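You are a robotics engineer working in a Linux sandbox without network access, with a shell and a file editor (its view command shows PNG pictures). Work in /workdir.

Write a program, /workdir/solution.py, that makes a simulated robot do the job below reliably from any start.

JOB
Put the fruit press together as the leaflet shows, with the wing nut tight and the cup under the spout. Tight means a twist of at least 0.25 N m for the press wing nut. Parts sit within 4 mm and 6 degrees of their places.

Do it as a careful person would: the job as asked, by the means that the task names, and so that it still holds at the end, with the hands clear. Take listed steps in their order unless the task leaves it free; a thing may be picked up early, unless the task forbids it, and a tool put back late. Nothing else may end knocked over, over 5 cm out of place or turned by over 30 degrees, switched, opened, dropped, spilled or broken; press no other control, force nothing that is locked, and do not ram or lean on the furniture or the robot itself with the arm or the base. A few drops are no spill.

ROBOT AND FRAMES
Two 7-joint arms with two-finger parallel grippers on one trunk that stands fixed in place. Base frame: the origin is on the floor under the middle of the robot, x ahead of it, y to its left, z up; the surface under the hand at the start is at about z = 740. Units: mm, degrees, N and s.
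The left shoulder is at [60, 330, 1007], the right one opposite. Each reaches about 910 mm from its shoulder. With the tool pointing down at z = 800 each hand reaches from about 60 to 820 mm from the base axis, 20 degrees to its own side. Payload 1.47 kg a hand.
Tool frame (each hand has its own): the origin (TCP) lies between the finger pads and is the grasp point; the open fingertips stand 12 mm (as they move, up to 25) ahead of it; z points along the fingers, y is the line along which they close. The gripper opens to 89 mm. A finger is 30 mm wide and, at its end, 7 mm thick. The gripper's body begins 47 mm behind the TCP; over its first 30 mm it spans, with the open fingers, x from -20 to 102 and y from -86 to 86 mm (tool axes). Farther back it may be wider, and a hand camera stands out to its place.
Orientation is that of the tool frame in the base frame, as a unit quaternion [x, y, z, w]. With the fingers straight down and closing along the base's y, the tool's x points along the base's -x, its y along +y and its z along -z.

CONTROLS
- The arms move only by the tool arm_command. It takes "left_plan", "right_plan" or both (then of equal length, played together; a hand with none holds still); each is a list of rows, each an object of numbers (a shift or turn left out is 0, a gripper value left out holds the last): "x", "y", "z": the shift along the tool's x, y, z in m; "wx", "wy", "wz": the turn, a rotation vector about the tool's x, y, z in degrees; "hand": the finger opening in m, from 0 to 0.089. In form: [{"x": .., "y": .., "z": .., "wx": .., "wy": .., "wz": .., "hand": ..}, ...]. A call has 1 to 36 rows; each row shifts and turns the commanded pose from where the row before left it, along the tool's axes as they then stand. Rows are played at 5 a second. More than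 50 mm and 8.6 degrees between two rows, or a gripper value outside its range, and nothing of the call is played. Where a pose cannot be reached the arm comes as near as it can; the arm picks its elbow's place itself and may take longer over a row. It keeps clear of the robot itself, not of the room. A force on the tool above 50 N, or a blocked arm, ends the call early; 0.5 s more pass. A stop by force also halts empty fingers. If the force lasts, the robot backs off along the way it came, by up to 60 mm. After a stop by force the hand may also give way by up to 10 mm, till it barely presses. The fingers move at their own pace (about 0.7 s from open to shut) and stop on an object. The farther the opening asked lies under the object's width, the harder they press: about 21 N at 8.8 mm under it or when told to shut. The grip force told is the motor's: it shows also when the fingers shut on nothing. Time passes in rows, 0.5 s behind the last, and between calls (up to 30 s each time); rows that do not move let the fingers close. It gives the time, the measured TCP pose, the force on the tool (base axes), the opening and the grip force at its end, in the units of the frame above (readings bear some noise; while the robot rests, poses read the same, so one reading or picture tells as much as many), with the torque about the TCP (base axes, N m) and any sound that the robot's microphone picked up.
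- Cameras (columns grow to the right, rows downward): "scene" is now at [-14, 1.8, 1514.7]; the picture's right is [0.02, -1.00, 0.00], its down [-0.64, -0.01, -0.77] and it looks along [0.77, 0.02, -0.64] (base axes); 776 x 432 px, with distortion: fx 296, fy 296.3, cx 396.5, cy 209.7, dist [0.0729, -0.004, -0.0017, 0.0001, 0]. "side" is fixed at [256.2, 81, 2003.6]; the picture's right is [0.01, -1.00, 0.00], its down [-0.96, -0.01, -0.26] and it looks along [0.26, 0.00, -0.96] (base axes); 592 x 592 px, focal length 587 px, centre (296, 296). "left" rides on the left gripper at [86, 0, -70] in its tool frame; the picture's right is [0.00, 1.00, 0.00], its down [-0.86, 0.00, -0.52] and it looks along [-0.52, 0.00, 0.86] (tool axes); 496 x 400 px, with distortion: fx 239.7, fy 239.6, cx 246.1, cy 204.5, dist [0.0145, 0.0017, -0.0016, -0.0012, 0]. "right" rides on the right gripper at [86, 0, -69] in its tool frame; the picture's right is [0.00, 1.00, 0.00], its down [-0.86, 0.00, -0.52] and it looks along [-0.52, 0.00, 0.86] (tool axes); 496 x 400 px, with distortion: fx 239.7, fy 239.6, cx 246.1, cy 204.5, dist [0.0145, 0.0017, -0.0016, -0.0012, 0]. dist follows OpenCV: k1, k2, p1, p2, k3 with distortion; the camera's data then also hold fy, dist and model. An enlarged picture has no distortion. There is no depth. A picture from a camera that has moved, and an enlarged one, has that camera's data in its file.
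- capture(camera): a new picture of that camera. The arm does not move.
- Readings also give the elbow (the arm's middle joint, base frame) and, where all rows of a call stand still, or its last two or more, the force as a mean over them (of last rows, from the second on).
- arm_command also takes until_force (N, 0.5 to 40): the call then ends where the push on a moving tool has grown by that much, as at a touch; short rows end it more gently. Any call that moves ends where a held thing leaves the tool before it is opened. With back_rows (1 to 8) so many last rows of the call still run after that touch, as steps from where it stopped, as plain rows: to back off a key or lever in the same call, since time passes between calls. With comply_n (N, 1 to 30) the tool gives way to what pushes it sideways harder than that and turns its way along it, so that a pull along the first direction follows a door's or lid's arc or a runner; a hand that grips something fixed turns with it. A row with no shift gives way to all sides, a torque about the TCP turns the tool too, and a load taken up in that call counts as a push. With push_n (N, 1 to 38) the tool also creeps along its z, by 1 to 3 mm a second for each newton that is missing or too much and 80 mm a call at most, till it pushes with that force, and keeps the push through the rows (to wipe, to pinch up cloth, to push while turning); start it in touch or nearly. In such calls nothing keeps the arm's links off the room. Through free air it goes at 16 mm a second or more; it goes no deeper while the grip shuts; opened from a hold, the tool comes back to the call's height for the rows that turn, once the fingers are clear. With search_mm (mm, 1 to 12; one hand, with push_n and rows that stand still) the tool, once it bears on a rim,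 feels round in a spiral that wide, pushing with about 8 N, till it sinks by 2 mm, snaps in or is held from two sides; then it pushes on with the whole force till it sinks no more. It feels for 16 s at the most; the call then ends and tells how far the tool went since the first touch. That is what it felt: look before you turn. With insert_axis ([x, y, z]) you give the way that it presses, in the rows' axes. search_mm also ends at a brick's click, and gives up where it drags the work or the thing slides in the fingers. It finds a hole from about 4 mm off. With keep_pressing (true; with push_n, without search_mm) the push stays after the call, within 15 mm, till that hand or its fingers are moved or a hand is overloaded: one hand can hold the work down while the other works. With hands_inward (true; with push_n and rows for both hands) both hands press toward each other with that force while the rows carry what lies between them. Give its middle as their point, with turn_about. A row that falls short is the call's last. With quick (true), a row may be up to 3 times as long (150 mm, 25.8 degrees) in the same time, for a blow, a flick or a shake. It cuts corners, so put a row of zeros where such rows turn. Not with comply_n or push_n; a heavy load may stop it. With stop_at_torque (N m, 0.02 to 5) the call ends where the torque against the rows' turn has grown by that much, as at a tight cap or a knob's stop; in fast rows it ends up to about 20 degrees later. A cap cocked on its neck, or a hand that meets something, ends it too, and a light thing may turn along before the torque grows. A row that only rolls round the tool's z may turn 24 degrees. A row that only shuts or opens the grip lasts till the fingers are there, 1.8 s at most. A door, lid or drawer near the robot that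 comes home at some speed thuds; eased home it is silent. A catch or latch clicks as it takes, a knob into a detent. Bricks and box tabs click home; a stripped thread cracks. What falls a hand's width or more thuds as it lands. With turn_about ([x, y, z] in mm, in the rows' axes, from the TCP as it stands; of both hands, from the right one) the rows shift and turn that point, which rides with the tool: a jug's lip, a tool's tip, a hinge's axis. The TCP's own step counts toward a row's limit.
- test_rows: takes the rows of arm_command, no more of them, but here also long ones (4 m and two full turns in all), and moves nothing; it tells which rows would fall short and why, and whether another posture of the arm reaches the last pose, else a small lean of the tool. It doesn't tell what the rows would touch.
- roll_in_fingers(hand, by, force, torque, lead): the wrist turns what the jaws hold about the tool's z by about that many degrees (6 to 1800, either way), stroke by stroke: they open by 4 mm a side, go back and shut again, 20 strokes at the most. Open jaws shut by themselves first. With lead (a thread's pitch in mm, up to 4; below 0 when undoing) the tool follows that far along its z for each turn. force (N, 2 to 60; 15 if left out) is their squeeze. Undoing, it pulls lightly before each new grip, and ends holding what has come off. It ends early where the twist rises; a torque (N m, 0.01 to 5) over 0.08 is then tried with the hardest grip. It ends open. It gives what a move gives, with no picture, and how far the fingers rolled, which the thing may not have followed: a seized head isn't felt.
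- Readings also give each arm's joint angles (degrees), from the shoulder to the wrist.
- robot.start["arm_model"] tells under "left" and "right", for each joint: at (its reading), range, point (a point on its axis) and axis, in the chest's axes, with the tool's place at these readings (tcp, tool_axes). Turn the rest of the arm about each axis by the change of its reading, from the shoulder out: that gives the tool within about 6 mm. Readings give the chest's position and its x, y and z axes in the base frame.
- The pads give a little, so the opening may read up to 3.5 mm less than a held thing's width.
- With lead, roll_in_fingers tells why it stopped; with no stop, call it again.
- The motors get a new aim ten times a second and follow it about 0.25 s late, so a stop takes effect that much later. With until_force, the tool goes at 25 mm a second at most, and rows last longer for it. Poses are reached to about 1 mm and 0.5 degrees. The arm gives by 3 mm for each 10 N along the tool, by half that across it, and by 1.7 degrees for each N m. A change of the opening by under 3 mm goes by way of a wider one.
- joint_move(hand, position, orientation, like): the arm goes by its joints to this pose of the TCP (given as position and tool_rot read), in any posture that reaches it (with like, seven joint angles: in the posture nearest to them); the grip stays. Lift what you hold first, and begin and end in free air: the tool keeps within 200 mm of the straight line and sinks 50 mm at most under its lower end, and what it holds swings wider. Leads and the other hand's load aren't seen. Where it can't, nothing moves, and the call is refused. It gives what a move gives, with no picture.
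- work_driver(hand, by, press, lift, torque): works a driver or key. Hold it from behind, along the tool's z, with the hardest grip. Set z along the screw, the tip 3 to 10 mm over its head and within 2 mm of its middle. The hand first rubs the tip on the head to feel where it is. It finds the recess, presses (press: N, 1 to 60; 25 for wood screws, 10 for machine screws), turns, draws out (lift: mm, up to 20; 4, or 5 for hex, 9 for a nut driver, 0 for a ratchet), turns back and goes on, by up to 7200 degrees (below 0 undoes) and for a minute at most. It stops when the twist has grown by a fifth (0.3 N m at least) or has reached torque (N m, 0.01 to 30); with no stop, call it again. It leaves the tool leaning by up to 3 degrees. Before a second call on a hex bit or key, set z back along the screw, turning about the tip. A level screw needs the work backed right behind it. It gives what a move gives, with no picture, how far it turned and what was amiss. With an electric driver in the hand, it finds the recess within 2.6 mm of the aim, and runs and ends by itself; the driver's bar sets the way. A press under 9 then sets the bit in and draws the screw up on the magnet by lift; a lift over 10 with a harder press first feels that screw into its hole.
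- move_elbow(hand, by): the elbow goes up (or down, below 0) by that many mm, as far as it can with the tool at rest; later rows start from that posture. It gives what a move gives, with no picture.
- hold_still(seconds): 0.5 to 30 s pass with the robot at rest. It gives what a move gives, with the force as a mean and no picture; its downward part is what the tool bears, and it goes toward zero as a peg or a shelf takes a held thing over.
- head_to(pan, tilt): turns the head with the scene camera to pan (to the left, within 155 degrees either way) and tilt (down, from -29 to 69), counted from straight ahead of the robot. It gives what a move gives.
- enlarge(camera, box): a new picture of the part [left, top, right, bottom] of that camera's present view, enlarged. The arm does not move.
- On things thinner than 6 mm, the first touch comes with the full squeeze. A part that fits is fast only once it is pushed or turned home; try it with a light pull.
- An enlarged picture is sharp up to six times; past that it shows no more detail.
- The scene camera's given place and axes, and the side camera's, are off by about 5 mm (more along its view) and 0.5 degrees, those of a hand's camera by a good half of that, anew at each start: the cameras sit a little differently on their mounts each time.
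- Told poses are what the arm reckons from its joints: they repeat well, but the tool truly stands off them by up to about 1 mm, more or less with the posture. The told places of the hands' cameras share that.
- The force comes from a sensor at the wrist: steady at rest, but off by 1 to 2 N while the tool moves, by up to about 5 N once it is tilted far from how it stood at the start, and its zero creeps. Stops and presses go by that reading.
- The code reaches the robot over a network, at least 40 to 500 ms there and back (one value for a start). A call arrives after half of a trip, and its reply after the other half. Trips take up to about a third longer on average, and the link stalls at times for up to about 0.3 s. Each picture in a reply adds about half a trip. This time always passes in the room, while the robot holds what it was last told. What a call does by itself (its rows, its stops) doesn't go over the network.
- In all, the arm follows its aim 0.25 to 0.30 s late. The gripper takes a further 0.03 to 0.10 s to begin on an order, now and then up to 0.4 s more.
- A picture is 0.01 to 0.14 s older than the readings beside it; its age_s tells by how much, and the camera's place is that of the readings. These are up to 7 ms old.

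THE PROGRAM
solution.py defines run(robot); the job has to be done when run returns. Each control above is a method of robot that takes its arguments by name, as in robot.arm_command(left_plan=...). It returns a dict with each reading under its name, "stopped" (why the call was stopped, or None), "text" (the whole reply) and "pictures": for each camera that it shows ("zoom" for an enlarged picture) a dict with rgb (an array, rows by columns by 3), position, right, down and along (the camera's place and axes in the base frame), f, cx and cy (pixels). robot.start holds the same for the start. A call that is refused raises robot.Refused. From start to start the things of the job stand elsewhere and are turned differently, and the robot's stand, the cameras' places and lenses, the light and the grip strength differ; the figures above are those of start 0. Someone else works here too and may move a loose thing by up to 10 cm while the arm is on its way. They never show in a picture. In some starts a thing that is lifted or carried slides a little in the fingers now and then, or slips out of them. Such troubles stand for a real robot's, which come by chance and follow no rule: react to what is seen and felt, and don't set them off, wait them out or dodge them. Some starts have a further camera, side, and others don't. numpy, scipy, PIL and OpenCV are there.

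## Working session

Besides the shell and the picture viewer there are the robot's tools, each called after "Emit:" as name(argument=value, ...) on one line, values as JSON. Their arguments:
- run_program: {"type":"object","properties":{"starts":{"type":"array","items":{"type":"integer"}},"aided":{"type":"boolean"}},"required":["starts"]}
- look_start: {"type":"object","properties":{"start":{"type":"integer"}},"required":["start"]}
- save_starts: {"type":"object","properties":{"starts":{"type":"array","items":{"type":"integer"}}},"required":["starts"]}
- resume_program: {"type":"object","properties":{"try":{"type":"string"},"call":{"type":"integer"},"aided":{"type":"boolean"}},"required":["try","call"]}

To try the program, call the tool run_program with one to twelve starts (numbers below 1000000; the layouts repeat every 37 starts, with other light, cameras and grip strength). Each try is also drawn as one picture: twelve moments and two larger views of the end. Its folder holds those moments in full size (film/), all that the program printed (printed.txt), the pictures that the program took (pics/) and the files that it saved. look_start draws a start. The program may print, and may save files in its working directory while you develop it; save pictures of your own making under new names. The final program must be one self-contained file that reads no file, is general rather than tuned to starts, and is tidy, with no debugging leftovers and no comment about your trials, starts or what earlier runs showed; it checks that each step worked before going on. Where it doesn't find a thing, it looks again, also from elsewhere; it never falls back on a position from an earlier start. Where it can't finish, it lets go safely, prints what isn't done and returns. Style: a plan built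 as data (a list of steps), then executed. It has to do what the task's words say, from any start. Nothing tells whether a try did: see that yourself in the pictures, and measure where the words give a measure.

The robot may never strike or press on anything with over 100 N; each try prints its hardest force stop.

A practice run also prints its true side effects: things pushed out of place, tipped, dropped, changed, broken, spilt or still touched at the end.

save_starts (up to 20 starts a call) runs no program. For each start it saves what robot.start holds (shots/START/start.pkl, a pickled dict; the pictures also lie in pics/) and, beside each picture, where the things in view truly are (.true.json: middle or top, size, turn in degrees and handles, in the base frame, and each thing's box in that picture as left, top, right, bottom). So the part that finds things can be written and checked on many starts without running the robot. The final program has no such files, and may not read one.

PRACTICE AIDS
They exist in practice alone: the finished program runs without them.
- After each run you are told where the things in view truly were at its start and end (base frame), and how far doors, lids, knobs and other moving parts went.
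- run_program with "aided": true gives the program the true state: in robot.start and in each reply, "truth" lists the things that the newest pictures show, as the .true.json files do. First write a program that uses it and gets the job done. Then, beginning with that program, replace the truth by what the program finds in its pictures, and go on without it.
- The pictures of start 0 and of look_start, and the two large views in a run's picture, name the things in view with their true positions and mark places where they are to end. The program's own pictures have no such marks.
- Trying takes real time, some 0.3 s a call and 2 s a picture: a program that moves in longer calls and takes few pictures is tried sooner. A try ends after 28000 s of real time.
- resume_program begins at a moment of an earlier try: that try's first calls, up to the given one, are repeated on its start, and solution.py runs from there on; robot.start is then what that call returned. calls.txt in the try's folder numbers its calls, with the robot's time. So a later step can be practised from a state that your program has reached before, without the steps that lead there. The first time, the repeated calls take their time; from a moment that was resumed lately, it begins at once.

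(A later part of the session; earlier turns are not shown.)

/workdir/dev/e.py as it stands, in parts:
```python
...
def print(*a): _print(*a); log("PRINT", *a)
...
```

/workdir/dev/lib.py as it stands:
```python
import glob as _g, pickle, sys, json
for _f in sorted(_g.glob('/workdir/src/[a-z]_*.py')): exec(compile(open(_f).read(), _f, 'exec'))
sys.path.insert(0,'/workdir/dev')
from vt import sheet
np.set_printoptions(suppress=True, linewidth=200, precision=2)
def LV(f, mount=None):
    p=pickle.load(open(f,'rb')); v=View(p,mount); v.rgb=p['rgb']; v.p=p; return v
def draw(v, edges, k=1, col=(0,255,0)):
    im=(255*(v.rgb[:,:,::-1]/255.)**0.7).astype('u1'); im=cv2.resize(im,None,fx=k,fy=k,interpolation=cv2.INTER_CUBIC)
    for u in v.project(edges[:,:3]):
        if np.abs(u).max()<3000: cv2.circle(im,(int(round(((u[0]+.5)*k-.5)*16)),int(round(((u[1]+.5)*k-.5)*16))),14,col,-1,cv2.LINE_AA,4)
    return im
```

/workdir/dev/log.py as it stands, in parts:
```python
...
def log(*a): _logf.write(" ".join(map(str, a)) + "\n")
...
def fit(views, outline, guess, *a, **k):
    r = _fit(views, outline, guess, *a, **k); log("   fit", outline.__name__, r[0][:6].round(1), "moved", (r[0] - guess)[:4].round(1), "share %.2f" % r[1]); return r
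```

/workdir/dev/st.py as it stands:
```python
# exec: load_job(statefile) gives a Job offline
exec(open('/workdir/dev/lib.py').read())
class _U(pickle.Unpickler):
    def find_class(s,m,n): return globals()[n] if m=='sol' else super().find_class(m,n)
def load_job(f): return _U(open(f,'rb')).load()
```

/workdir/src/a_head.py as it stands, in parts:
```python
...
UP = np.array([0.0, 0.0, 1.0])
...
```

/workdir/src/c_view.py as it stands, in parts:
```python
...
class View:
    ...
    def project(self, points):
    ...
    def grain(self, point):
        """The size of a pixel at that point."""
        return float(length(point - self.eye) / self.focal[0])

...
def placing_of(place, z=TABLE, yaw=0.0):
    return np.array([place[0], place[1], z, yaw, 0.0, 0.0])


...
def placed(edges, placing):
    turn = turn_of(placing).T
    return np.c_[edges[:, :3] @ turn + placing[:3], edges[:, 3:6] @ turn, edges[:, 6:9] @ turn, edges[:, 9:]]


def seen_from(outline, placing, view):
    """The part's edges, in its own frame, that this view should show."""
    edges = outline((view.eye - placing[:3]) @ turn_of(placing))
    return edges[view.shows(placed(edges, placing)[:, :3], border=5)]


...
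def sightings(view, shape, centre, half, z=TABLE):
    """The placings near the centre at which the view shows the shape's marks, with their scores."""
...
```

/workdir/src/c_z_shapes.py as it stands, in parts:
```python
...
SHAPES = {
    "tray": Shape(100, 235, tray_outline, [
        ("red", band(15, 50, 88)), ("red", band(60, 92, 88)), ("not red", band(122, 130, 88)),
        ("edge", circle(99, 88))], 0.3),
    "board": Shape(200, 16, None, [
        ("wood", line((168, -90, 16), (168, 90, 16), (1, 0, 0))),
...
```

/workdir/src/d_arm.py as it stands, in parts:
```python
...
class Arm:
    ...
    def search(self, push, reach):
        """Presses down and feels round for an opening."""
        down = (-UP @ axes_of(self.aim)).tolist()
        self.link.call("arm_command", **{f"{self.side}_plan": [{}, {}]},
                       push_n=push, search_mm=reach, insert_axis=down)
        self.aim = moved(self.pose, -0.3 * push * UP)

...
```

```bash
cd /workdir; cat > dev/f.sh <<'E'
#!/bin/bash
sed -e "s/{'camera': '\([a-z]*\)'.*/\1/" -e 's/  */ /g' -e 's/_outline//' -e "s/{'until_f': \([0-9]*\)}/u\1/" -e 's/; the commanded.*//' -e "s/{'stop_at': 0.3}/T/" -e 's/the torque grew by the amount asked/TQ/' | cut -c1-${1:-150}
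E
chmod +x dev/f.sh; for s in 44 41 47 55; do echo "--- $s"; grep -A300 "== tighten" runs/022_start$s/log.txt | grep -A9 -m1 "torque grew" | grep -v "u6\|'until_f': 6" | dev/f.sh | sed 's/ F\[[^]]*\]//' | head -7; done; grep -A40 "== slide the cup" runs/022_start44/log.txt | dev/f.sh | sed 's/ M\[[^]]*\]//'; for s in 41 47 55; do grep -A60 "== slide the cup" runs/022_start$s/log.txt | grep "fit " | dev/f.sh; done
python3 - <<'P'
exec(open('/workdir/dev/st.py').read())
import glob
ims=[]
for s in (44,41,47,55):
    f=sorted(glob.glob(f'runs/022_start{s}/p*.pkl'))[-1]; v=LV(f); ims.append(cv2.resize((255*(v.rgb[:,:,::-1]/255.)**.8).astype('u1'),(720,400)))
cv2.imwrite('tmp/s.png',np.vstack([np.hstack(ims[:2]),np.hstack(ims[2:])]))
P
```

```text
--- 44
 #351 t894 r n36 T p[664.6, -119.3, 992.9] e[17.6 0.1 -0.1] M[-0.29, -0.08, 0.0] w45.6 row 33: TQ
 #352 t896 r n4 p[664.8, -119.0, 992.7] e[14. 0.1 -0.1] M[-0.27, -0.12, 0.34] w46.4 
 #353 t898 r n4 p[664.9, -119.0, 992.7] e[10. 0.1 -0.1] M[-0.24, -0.09, 0.45] w46.8 
 #354 t899 r n4 p[665.1, -118.8, 992.5] e[ 6.4 0.1 -0.1] M[-0.25, -0.07, 0.55] w47.2 
 #355 t901 r n4 p[665.2, -118.7, 992.5] e[ 2.6 0.1 -0.1] M[-0.21, -0.08, 0.71] w47.7 
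 #356 t903 r n4 p[665.1, -118.8, 992.5] e[8.4 0.2 0. ] M[-0.27, -0.08, 0.0] w45.6 row 4: the held thing left the tool
 #357 t905 r n6 p[665.0, -119.5, 1034.7] e[20.1 0.1 -0.1] M[-0.2, -0.08, 0.0] w45.6 
--- 41
 #352 t815 r n36 T p[394.9, -328.3, 992.6] e[8.5 0.2 0. ] M[-0.04, 0.04, 0.1] w45.2 row 31: TQ
 #353 t816 r n4 p[395.0, -328.2, 992.5] e[5.2 0.2 0. ] M[-0.06, -0.01, 0.33] w46.1 
 #354 t818 r n4 p[395.1, -328.3, 992.5] e[1.1 0.2 0. ] M[-0.07, 0.01, 0.43] w46.4 
 #355 t819 r n4 p[395.2, -328.3, 992.4] e[-2.6 0.2 -0. ] M[-0.01, 0.02, 0.53] w46.4 
 #356 t821 r n4 p[395.4, -328.2, 992.4] e[-6.3 0.1 -0. ] M[-0.01, 0.07, 0.66] w46.8 
 #357 t822 r n4 p[395.3, -328.5, 992.3] e[-0.7 0.2 -0.1] M[-0.01, 0.02, 0.01] w45.2 row 4: the held thing left the tool
 #358 t824 r n6 p[394.8, -328.3, 1034.5] e[11.1 0.1 -0.1] M[0.02, 0.04, 0.0] w45.2 
--- 47
 #343 t762 l n36 T p[541.3, 210.1, 992.9] e[-10.9 0.1 0.1] M[0.04, -0.03, 0.03] w46.0 row 32: TQ
 #344 t763 l n4 p[541.5, 210.2, 992.8] e[-14.5 0.1 -0. ] M[0.02, -0.03, 0.33] w46.8 
 #345 t765 l n4 p[541.6, 210.2, 992.7] e[-18.2 0. 0. ] M[0.05, -0.04, 0.45] w47.2 
 #346 t766 l n4 p[541.7, 210.2, 992.7] e[-22. 0. 0.] M[0.02, -0.06, 0.52] w47.6 
 #347 t768 l n4 p[541.7, 210.1, 992.8] e[-25.7 0. 0. ] M[0.03, -0.06, 0.65] w47.6 
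 #348 t769 l n4 p[541.6, 210.0, 992.8] e[-21.7 0. 0. ] M[0.02, -0.07, 0.01] w46.0 row 4: the held thing left the tool
 #349 t771 l n6 p[541.6, 209.5, 1035.1] e[-9.2 0. 0. ] M[0.04, -0.04, 0.01] w46.0 
--- 55
 #371 t865 l n36 T p[671.9, 35.2, 992.5] e[-20.1 -6. -0.5] M[0.12, 0.0, 0.14] w43.9 row 32: TQ
 #372 t866 l n4 p[671.7, 35.1, 992.4] e[-23.4 -6.1 -0.2] M[0.09, 0.04, 0.29] w44.9 
 #373 t868 l n4 p[671.7, 35.0, 992.2] e[-27.5 -5.8 0.2] M[0.14, 0.04, 0.39] w45.1 
 #374 t869 l n4 p[671.5, 35.0, 991.8] e[-31.1 -5.9 0.8] M[0.13, 0.25, 0.48] w45.6 
 #375 t871 l n4 p[671.6, 35.0, 991.9] e[-35. -5.6 1.2] M[0.14, 0.23, 0.63] w46.0 
 #376 t872 l n4 p[671.8, 34.0, 991.9] e[-28.8 -6.3 0.1] M[0.06, -0.04, 0.01] w46.0 row 4: the held thing left the tool
 #377 t874 l n6 p[671.6, 35.2, 1034.0] e[-17. -5.7 -1. ] M[0.03, 0.04, 0.0] w46.0 
== slide the cup under the spout
 #359 t913 r n29 p[520.0, -119.6, 887.8] e[-179.7 -0.2 0.1] F[-0.5, 1.7, -0.2] w45.6 
 #360 enlarge right
 fit mark [ 520.8 -119.2 756. 0. 0. 0. ] moved [1.1 0.8 0. 0. ] share 0.53
 #361 t919 r n24 p[453.2, -337.1, 878.0] e[-0.2 -0.2 0.1] F[-0.8, 1.6, 0.0] w45.6 
 #362 enlarge right
 fit cup [ 452.4 -339.8 740. 0. 0. 0. ] moved [-0.5 -0.4 0. 0. ] share 1.00
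 #363 t922 r n3 p[452.5, -340.3, 822.8] e[-0.1 0.1 0.1] F[-0.6, 1.3, 0.2] w77.7 
 #364 capture right
 fit cup [ 452.8 -339.3 740. 0. 0. 0. ] moved [0.4 0.5 0. 0. ] share 1.00
 #365 t925 r n7 u4 p[451.9, -339.6, 789.3] e[-0.1 0.1 0.1] F[-0.7, 1.6, 0.0] w77.7 
 #366 t927 r n1 p[452.1, -339.5, 789.6] e[0.5 0.1 0.1] F[-0.4, 1.4, -0.1] w53.1 
 #367 t928 r n3 p[452.6, -339.7, 834.1] e[0.5 0.1 0.1] F[-1.0, 1.7, -1.1] w53.1 
 #368 t935 r n25 p[496.0, -119.2, 835.4] e[149.9 0.1 -0. ] F[-0.6, 1.5, -0.9] w53.1 
 #369 enlarge right
 INHAND cup press slat [-86.3 -48.7 61.2] tilt 0
 #370 t940 r n14 u2 p[496.7, -119.2, 805.5] e[149.9 0.1 -0. ] F[-0.3, 1.6, -0.2] w53.1 row 14: TOUCH 
 #371 t941 r n2 p[496.5, -119.1, 806.2] e[149.9 0.1 -0. ] F[-0.6, 1.5, -0.7] w53.1 
 #372 t943 r n5 u4 p[521.5, -119.8, 806.6] e[149.9 0.1 -0. ] F[-0.8, 1.6, -0.7] w53.1 
 #373 t944 r n3 u2 p[521.5, -119.6, 805.6] e[149.9 0.1 -0. ] F[-0.9, 1.8, -0.2] w53.1 row 3: TOUCH 
 #374 t946 r n1 p[521.5, -119.7, 805.6] e[149.9 0.1 -0. ] F[-0.7, 1.7, -0.1] w80.4 
 #375 t947 r n2 p[520.9, -119.7, 845.2] e[149.9 0.1 -0. ] F[-0.6, 1.4, 0.0] w80.4 
 #376 capture right
 fit cup [ 523.1 -119.7 756. 0. 0. 0. ] moved [ 2.3 -0.5 0. 0. ] share 0.79
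 #377 t950 r n8 u4 p[523.5, -120.2, 805.6] e[150.3 0.1 -0. ] F[-0.6, 1.8, -0.1] w80.4 
 #378 t952 r n1 p[523.6, -120.2, 805.7] e[150.3 0.1 -0. ] F[-0.6, 1.9, 0.0] w53.1 
 #379 t954 r n1 u6 p[521.8, -119.5, 806.2] e[150.5 0.1 -0. ] F[-0.5, 1.6, 0.1] w53.1 
 #380 t955 r n1 p[521.8, -119.5, 806.2] e[150.3 0.1 -0. ] F[-0.8, 1.9, 0.0] w80.4 
 #381 t957 r n2 p[521.1, -119.3, 846.0] e[150.5 0.1 -0. ] F[-0.6, 1.7, -0.1] w80.4 
 #382 capture right
 fit cup [ 521.6 -118.3 756. 0. 0. 0. ] moved [0.8 0.9 0. 0. ] share 0.75
real 64
STATE 382
== take the hands away
 #383 t960 r n9 p[520.8, -119.3, 1130.1] e[150.5 0.1 -0. ] F[-0.8, 1.9, -0.1] w80.4 
 #384 joint_move {'hand': 'right', 'position': [187.0, -602.0, 1200.0]}
real 6
STATE 384
 #385 capture scene
 #386 enlarge scene
 fit mark [ 404. -185.4 756. 0. 0. 0. ] moved [ 0.2 -1.5 0. 0. ] share 0.45
 fit cup [ 229.4 -275. 740. 0. 0. 0. ] moved [ 0.3 -0.5 0. 0. ] share 0.93
 fit cup [ 228.7 -275.6 740. 0. 0. 0. ] moved [-0.7 -0.7 0. 0. ] share 0.42
 fit cup [ 403.8 -185.6 756. 0. 0. 0. ] moved [-0.2 -0.1 0. 0. ] share 0.42
 fit mark [491.3 75.4 756. 0. 0. 0. ] moved [1.3 1.2 0. 0. ] share 0.44
 fit cup [452.9 -94.1 740. 0. 0. 0. ] moved [-0.4 -0.3 0. 0. ] share 1.00
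 fit cup [453. -93.9 740. 0. 0. 0. ] moved [0. 0.2 0. 0. ] share 0.61
 fit cup [491.8 75.4 756. 0. 0. 0. ] moved [ 0.5 -0. 0. 0. ] share 0.58
 fit mark [532.2 -0.6 756. 0. 0. 0. ] moved [1.3 0.9 0. 0. ] share 0.59
 fit cup [ 444.2 -196.2 740. 0. 0. 0. ] moved [ 0.4 -0.2 0. 0. ] share 1.00
 fit cup [ 443.7 -196.1 740. 0. 0. 0. ] moved [-0.4 0.1 0. 0. ] share 0.85
 fit cup [531.3 -0.8 756. 0. 0. 0. ] moved [-0.9 -0.2 0. 0. ] share 0.81
```

View /workdir/tmp/s.png

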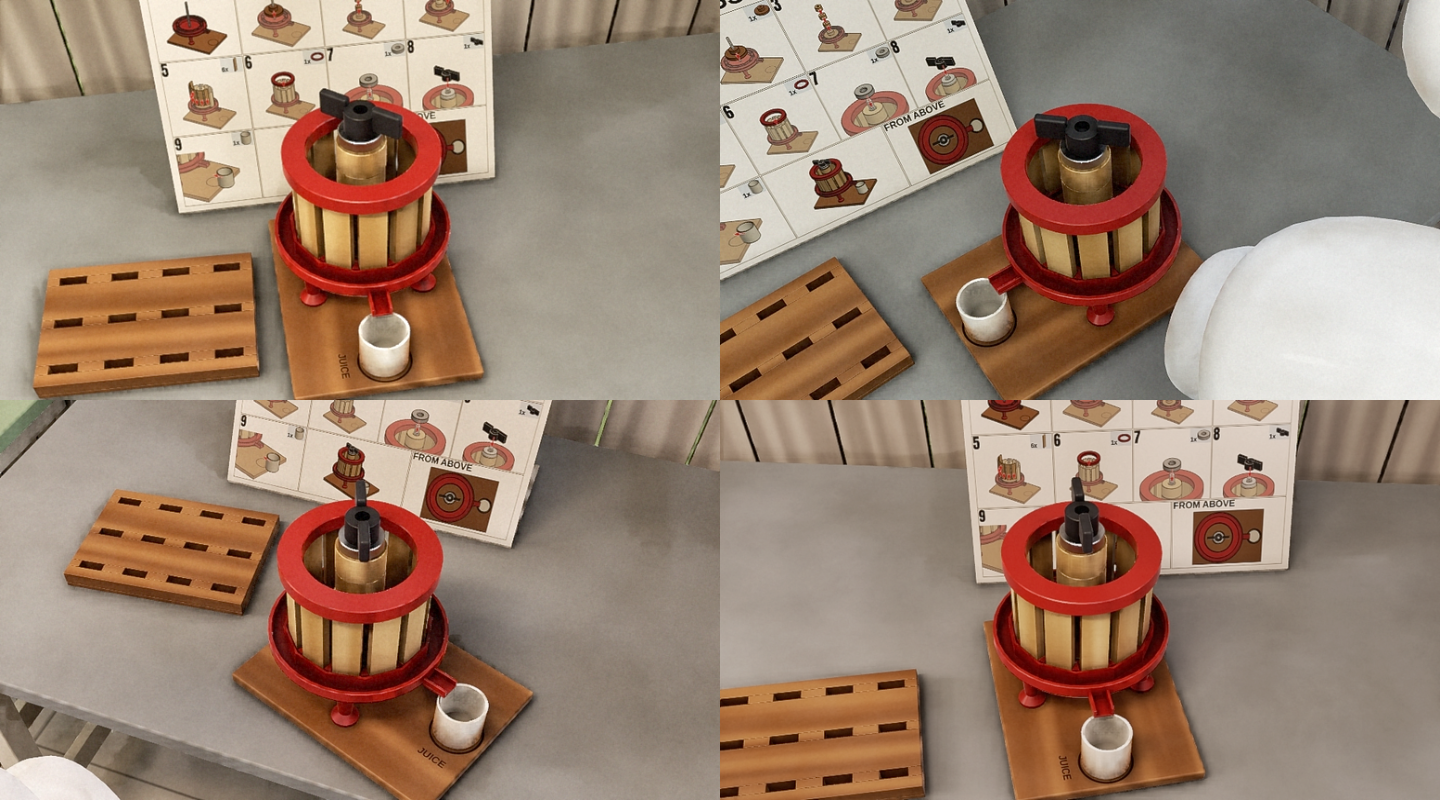

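```bash
cd /workdir && grep -B100 -m1 "== put the pressing" runs/022_start41/log.txt | grep "fit\|PRINT\|enlarge" | dev/f.sh | head -40; echo; grep -A48 "== stand slat 7" runs/022_start55/log.txt | dev/f.sh | sed 's/ M\[[^]]*\]//'; echo;  grep -A28 "== start the wing" runs/022_start55/log.txt | dev/f.sh | sed 's/ F\[.*//'
```

```text
 #7 enlarge scene
 #10 enlarge right
 #12 enlarge right
 #15 enlarge right
 fit tray [ 398. -331.7 740. 85.3 0. 0. ] moved [-3.1 1.8 0. -2.7] share 0.36
 fit ring [ 397.9 -332.1 740. 84.3 0. 0. ] moved [-0.1 -0.4 0. -1. ] share 0.41
PRINT find the press and its parts: the right camera cannot make out the press
 #17 enlarge right
 #19 enlarge right
 #21 enlarge right
 fit tray [ 398.1 -331.5 740. 85. 0. 0. ] moved [-3. 1.9 0. -3. ] share 0.34
 fit ring [ 397.6 -332.6 740. 86.3 0. 0. ] moved [-0.5 -1.1 0. 1.3] share 0.37
PRINT find the press and its parts: the right camera cannot make out the press
 #23 enlarge right
 #25 enlarge right
 #27 enlarge right
 fit tray [ 398. -331.7 740. 85.1 0. 0. ] moved [-3.1 1.8 0. -2.9] share 0.32
 fit ring [ 397.7 -332.5 740. 86.6 0. 0. ] moved [-0.3 -0.8 0. 1.5] share 0.34
PRINT find the press and its parts: the right camera cannot make out the press
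 #29 enlarge right
 #31 enlarge right
 #33 enlarge right
 fit tray [ 395. -328.5 740. 86.5 0. 0. ] moved [ 1. 2.6 0. -1.5] share 0.76
 fit ring [ 395.1 -328.5 740. 86.5 0. 0. ] moved [ 0.1 -0. 0. -0. ] share 0.74
 #38 enlarge left
 #40 enlarge left
 #42 enlarge left
 fit tray [ 392.7 -330.5 740. 86.3 0. 0. ] moved [-2.6 0.2 0. -0.2] share 0.90
 fit ring [ 392.7 -330.5 740. 86.2 0. 0. ] moved [-0.1 -0. 0. -0.1] share 0.92
 #47 enlarge scene
 #48 enlarge scene

== stand slat 7 in its pocket
 #169 t389 l n26 p[554.3, 292.6, 900.8] e[-78.7 31.9 -0.3] F[-0.4, -0.5, 0.0] w34.0 
 #170 move_elbow {'hand': 'left', 'by': 200.0}
 #171 enlarge left
 fit slat [550.6 302.1 746. 101.7 -0.1 0.1] moved [-2. 1.6 0. 0.1] share 0.78
 #172 t393 l n6 u4 p[552.9, 294.6, 875.0] e[-78.4 32. 0.1] F[-0.1, -0.8, 0.6] w34.0 
 #173 t394 l n1 p[552.9, 294.6, 874.8] e[-78.3 32. 0.1] F[-0.2, -1.0, 0.5] w10.0 
 #174 t395 l n2 p[552.5, 294.8, 901.5] e[-78.3 32. 0.1] F[0.0, -0.6, -0.4] w10.0 
 #175 t403 l n34 p[738.9, 57.3, 1076.0] e[104.1 31.9 -0.2] F[-0.3, -0.1, -0.9] w10.0 
 #176 enlarge left
 INHAND slat press slat [ 2.8 -0.1 0.3] tilt 1
 #177 t408 l n20 u4 p[739.0, 59.1, 975.9] e[104.3 31.9 -0.1] F[0.0, -0.2, -1.4] w10.0 
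 #178 t410 l n8 u6 p[739.6, 59.7, 962.9] e[104.1 31.9 -0.2] F[0.4, 0.2, -0.8] w10.0 row 6: TOUCH 
 #179 t411 l n5 u6 p[739.1, 59.6, 962.8] e[104. 32. -0.6] F[0.2, -0.6, -0.3] w10.0 row 3: TOUCH 
 #180 t428 l n2 {'push_n': 6, 'search_': 7} p[744.8, 60.9, 961.7] e[104.5 31.5 0.6] F[-2.6, 1.3, 4.1] w10.3 ['the left tool went 
 #181 t429 l n4 u6 p[744.5, 59.7, 961.0] e[104.5 31.8 0.5] F[-1.2, -0.6, 0.3] w10.3 row 3: TOUCH 
 #182 t430 l n4 u6 p[744.7, 59.8, 961.0] e[104.6 31.9 0.4] F[-1.3, -0.5, -0.3] w10.3 row 3: TOUCH 
 #183 t432 l n3 p[745.2, 61.0, 977.5] e[103.5 32.6 -0.7] F[0.3, 0.3, -1.2] w10.0 
PRINT stand slat 7 in its pocket: the slat does not go home
 #184 t440 l n36 p[555.2, 293.1, 899.6] e[-78.3 31.9 0.6] F[-0.3, -0.6, -0.6] w10.0 
 #185 enlarge left
 INHAND slat press slat [5.8 1.3 1.7] tilt 4
 #186 t441 l n6 u3 p[555.2, 293.1, 890.3] e[-78.2 31.9 0.4] F[0.2, -0.8, 1.1] w10.0 row 4: TOUCH 
 #187 t442 l n4 u3 p[555.2, 293.1, 890.3] e[-78.1 31.8 0.5] F[-0.1, -1.0, 1.0] w10.0 row 2: TOUCH 
 #188 t457 l n2 {'push_n': 3, 'search_': 7} p[552.6, 299.6, 873.7] e[-78.9 33.3 -0.7] F[-0.6, -1.1, 1.1] w10.0 row 2: it sank an
 #189 t458 l n1 u3 p[552.6, 299.6, 873.7] e[-78.8 33.3 -0.6] F[-0.1, -1.1, 1.0] w10.0 row 1: TOUCH 
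 #190 t459 l n1 p[552.6, 299.5, 873.7] e[-78.9 33.3 -0.7] F[0.1, -1.0, 0.4] w18.8 
 #191 t460 l n2 p[553.0, 299.6, 901.9] e[-78.8 33.3 -0.6] F[-0.5, -0.7, 0.3] w19.2 
 #192 t462 l n2 p[554.7, 293.6, 900.1] e[-78.6 32.1 -0.2] F[-0.4, -0.8, 0.2] w34.0 
 #193 enlarge left
 fit slat [550.2 301.9 746. -78.4 0.1 -0.3] moved [-2.5 1.4 0. -0. ] share 0.78
 #194 t465 l n6 u4 p[552.5, 294.3, 874.7] e[-78.6 32.1 -0.2] F[-0.2, -0.9, 0.4] w34.0 
 #195 t466 l n1 p[552.3, 294.4, 874.9] e[-78.6 32.1 -0.2] F[-0.2, -0.7, 0.7] w10.0 
 #196 t467 l n2 p[551.9, 294.9, 900.6] e[-78.6 32.1 -0.2] F[-0.3, -0.9, 0.3] w10.0 
 #197 t475 l n35 p[737.6, 58.5, 1076.8] e[104.2 32.2 0.2] F[0.2, -0.4, -0.8] w10.0 
 #198 enlarge left
 INHAND slat press slat [ 2.1 -0.5 -0.4] tilt 0
 #199 t480 l n20 u4 p[737.4, 59.8, 977.5] e[104.2 32.2 0.1] F[0.2, -0.3, -1.2] w10.0 
 #200 t482 l n8 u6 p[737.5, 58.0, 945.2] e[103.9 32.8 -0.1] F[-0.2, -2.4, 2.3] w10.0 
 #201 t484 l n1 p[737.6, 58.1, 945.1] e[103.9 33. -0.1] F[0.0, -0.4, -1.2] w18.8 
 #202 t485 l n2 p[737.1, 59.7, 969.6] e[103.9 32.2 -0.3] F[0.1, -0.2, -0.5] w18.8 
 #203 enlarge left
 fit slat [740.8 47.8 816. 464.1 0.5 0. ] moved [ 1.2 -3.2 0. 0. ] share 1.00
real 202
STATE 203
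== stand slat 8 in its pocket
 #204 t495 l n36 p[564.2, 245.6, 898.2] e[-78.4 -11.8 -0.1] F[0.1, -0.3, -0.5] w34.0 
 #205 enlarge left
 fit slat [563. 240.9 746. 101.8 0.2 0.1] moved [-1.6 -0.8 0. 0.2] share 0.99

== start the wing nut
 #292 t671 r n7 p[506.0, -62.6, 1129.5] e[-120.2 0.2 -0. ]
 #293 joint_move {'hand': 'right', 'position': [187.0, -602.0, 1200.0]}
 #294 joint_move {'hand': 'left', 'position': [429.0, 107.0, 1130.0]}
 #295 t680 l n8 p[428.1, 106.8, 877.8] e[-89.8 0. 0. ]
 #296 enlarge left
 #297 capture left
 #298 t682 l n2 p[430.2, 106.0, 878.0] e[-89.8 0. 0. ]
 #299 enlarge left
 #300 capture left
 #301 t685 l n13 p[430.2, 106.8, 877.9] e[-0.3 0. 0. ]
 #302 enlarge left
 #303 capture left
PRINT start the wing nut: the nut is not where it was
 #304 t690 l n15 p[429.8, 106.0, 878.0] e[110. 0.1 -0.1]
 #305 enlarge left
 #306 capture left
 #307 t691 l n2 p[429.8, 105.9, 878.0] e[109.8 0.1 -0.1]
 #308 enlarge left
 #309 capture left
 #310 t699 l n35 p[430.0, 106.2, 878.4] e[-160. -0.2 -0. ]
 #311 enlarge left
 fit nut [428.7 107.8 740. 105.6 0. 0. ] moved [-0.1 0.7 0. -4.4] share 0.65
 #312 t708 l n36 p[428.2, 110.2, 858.3] e[ 98.1 -11.6 -0.1]
 #313 t710 l n5 p[428.0, 109.9, 807.7] e[105.7 -12. -0.3]
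 #314 capture left
 fit nut [428.7 107.9 740. 105.6 0. 0. ] moved [0.1 0.1 0. 0. ] share 0.49
 #315 t712 l n8 u4 p[428.5, 109.9, 770.0] e[105.7 -12. -0.1]
 #316 t714 l n1 p[428.4, 110.0, 770.1] e[105.7 -12. -0.1]
```

```bash
cd /workdir && for s in 44 41 47 55; do echo -n "$s: "; grep -h INHAND runs/022_start$s/log.txt | python3 -c "
import sys,re
for l in sys.stdin:
    v=[float(x) for x in re.search(r'\[(.*)\]',l).group(1).split()]
    if abs(v[2])<40 and abs(v[0])<40: print('%s(%.0f,%.0f,%.0f,t%s)'%(l.split()[1][:2],*v,l.split()[-1]),end=' ')
print()"; grep -c "search_" runs/022_start$s/log.txt; done; grep -h "fit " runs/02[12]_*/log.txt | awk '{k=$2; s=$NF; if(!(k in m)||s<m[k])m[k]=s; n[k]++; t[k]+=s} END{for(k in m)print k,n[k],m[k],t[k]/n[k]}'
```

```text
44: pl(1,0,1,t0) sp(1,1,1,t0) sp(0,1,1,t0) sl(0,-1,-0,t1) sl(-0,-0,0,t0) sl(-0,-0,-0,t1) sl(-0,1,1,t0) sl(-0,1,0,t0) sl(1,-1,1,t0) sl(-1,1,1,t0) sl(1,1,0,t0) sl(-0,0,0,t0) sl(-0,0,-0,t1) sl(1,-0,1,t0) sl(-0,1,1,t0) 
0
41: pl(0,-0,-0,t0) sp(-1,-0,0,t0) sp(-3,-0,-3,t2) sl(-0,1,0,t0) sl(-0,0,1,t0) sl(-0,0,0,t1) sl(-0,1,0,t0) sl(-0,-0,1,t0) sl(-0,-1,0,t1) sl(-1,1,1,t0) sl(-0,1,0,t0) sl(0,2,1,t0) sl(0,1,1,t0) sl(-1,-0,0,t0) sl(0,1,-0,t0) 
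2
47: pl(1,-1,1,t1) sp(2,1,1,t0) sp(1,1,-0,t0) sl(0,1,0,t0) sl(-0,1,-0,t0) sl(-0,-0,-0,t0) sl(1,0,-0,t0) sl(-1,1,0,t0) sl(-1,-0,-0,t1) sl(-0,0,0,t0) sl(0,0,0,t1) sl(0,-0,0,t0) sl(0,0,0,t0) sl(-2,0,-0,t0) sl(0,0,0,t0) 
0
55: pl(1,0,1,t0) sp(0,-0,1,t0) sp(-1,-0,-0,t0) sl(2,-1,-0,t0) sl(2,2,-0,t0) sl(0,1,1,t0) sl(-0,1,-0,t0) sl(0,0,-1,t0) sl(0,0,0,t0) sl(3,-0,0,t1) sl(6,1,2,t4) sl(2,-0,-0,t0) sl(0,1,-0,t0) sl(0,-0,-0,t0) sl(2,0,-0,t0) sl(1,-0,-0,t0) sl(1,0,0,t0) 
2
nut_outline 18 0.49 0.675
washer_outline 16 0.44 0.585625
fit 9 home 0
spacer_outline 50 0.00 0.7122
tray_outline 19 0.32 0.757368
hoop_outline 20 0.50 0.6525
ring_outline 19 0.34 0.824211
rack_outline 8 0.39 0.45125
slat_outline 194 0.74 0.935876
plate_outline 18 0.06 0.768333
mark_outline 4 0.44 0.5025
cup_outline 13 0.42 0.781538
```

```bash
cd /workdir && python3 - <<'P'
exec(open('/workdir/dev/st.py').read())
import glob,re
def mounts(run):
    j=load_job(sorted(glob.glob(f'runs/{run}/state_*.pkl'))[0]); return {a.side:a.mount for a in j.bench.arms}
ims=[]
m=mounts('022_start55')
for n in (296,302,305,311):
    v=LV(f'runs/022_start55/p{n}.pkl',m['left']); pl=placing_of((428.7,107.8),740,105.6); S=SHAPES['nut']; k=S.least_score; S.least_score=.1
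    print(n,[(round(float(s),2),p[:4]) for s,p in sightings(v,S,pl,16)],fit([v],nut_outline,pl,(3,3,0,6,0,0))[:2]); S.least_score=k
    ims.append(cv2.resize(draw(v,placed(seen_from(nut_outline,pl,v),pl),1),(380,306)))
for run in sorted(glob.glob('runs/02[12]_*')):
    L=open(run+'/log.txt').read().split('\n'); m=mounts(run[5:])
    for a,b in zip(L,L[1:]):
        g=re.match(r' +fit (washer|cup|mark)_outline \[(.*?)\].*share (.*)',b)
        if g and float(g.group(3))<0.46:
            n=int(re.search(r'#(\d+)',a).group(1)); v=LV(f'{run}/p{n:03d}.pkl',m['right' if 'right' in a else 'left']); pl=np.array(g.group(2).split(),float); print(run,n,g.group(1),g.group(3),'enl' in a)
            im=draw(v,placed(seen_from(SHAPES[g.group(1)].outline,pl,v),pl),2); c=v.project(pl[:3]+20*UP)*2; r=min(int(120/v.grain(pl[:3])),390); im=cv2.getRectSubPix(im,(int(r*2.48*.8),int(r*2*.8)),tuple(c)); ims.append(cv2.resize(im,(380,306),interpolation=cv2.INTER_AREA))
while len(ims)%4: ims.append(ims[0]*0)
cv2.imwrite('tmp/s.png',np.vstack([np.hstack(ims[i:i+4]) for i in range(0,len(ims),4)]))
P
```

```text
296 [(0.43, array([429.72, 106.82, 740.  , 110.  ]))] (array([428.87, 107.76, 740.  , 103.51,   0.  ,   0.  ]), np.float64(0.6115702479338843))
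302 [(0.29, array([431.72, 106.82, 740.  , 100.  ]))] (array([428.94, 107.4 , 740.  , 103.73,   0.  ,   0.  ]), np.float64(0.6363636363636364))
305 [(0.32, array([429.72, 104.82, 740.  , 100.  ]))] (array([428.89, 107.57, 740.  , 104.35,   0.  ,   0.  ]), np.float64(0.628099173553719))
311 [(0.57, array([429.72, 106.82, 740.  , 110.  ]))] (array([428.91, 107.8 , 740.  , 103.75,   0.  ,   0.  ]), np.float64(0.6694214876033058))
runs/021_start0 297 washer 0.44 False
runs/022_start41 361 mark 0.45 True
runs/022_start41 365 cup 0.42 False
runs/022_start41 377 cup 0.42 False
runs/022_start47 352 mark 0.44 True
```

View /workdir/tmp/s.png

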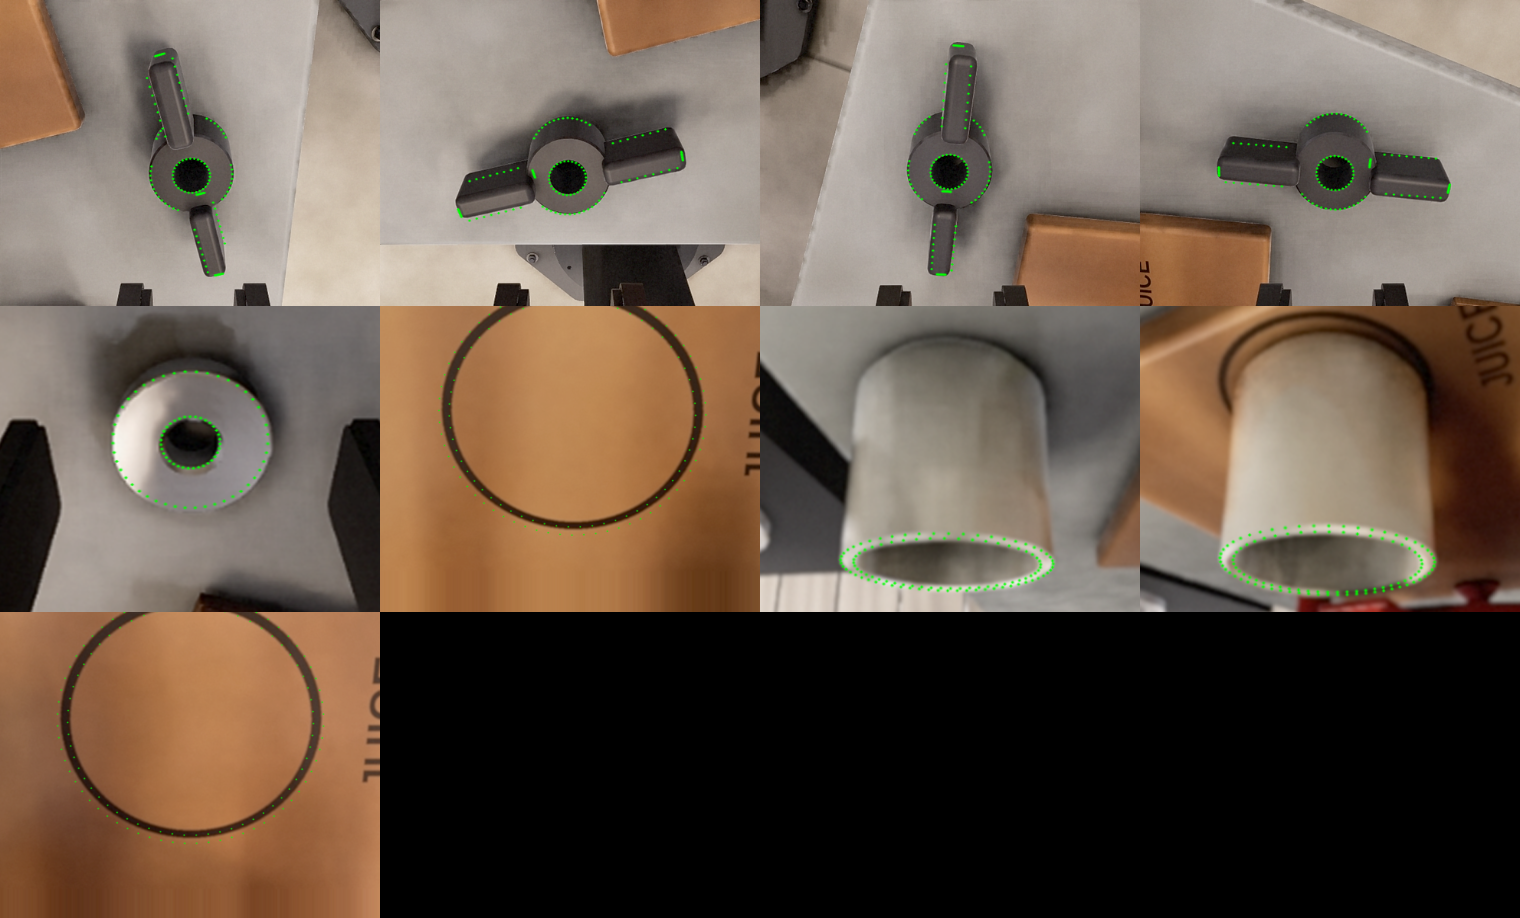

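```bash
cd /workdir && ls && wc -l src/*.py
```

```text
__pycache__
dev
pics
runs
shots
solution.py
src
start0
tmp
  103 src/a_head.py
   90 src/b_room.py
  255 src/c_view.py
  149 src/c_z_shapes.py
  304 src/d_arm.py
  243 src/e_bench.py
  308 src/f_job.py
  264 src/g_steps.py
 1716 total
```

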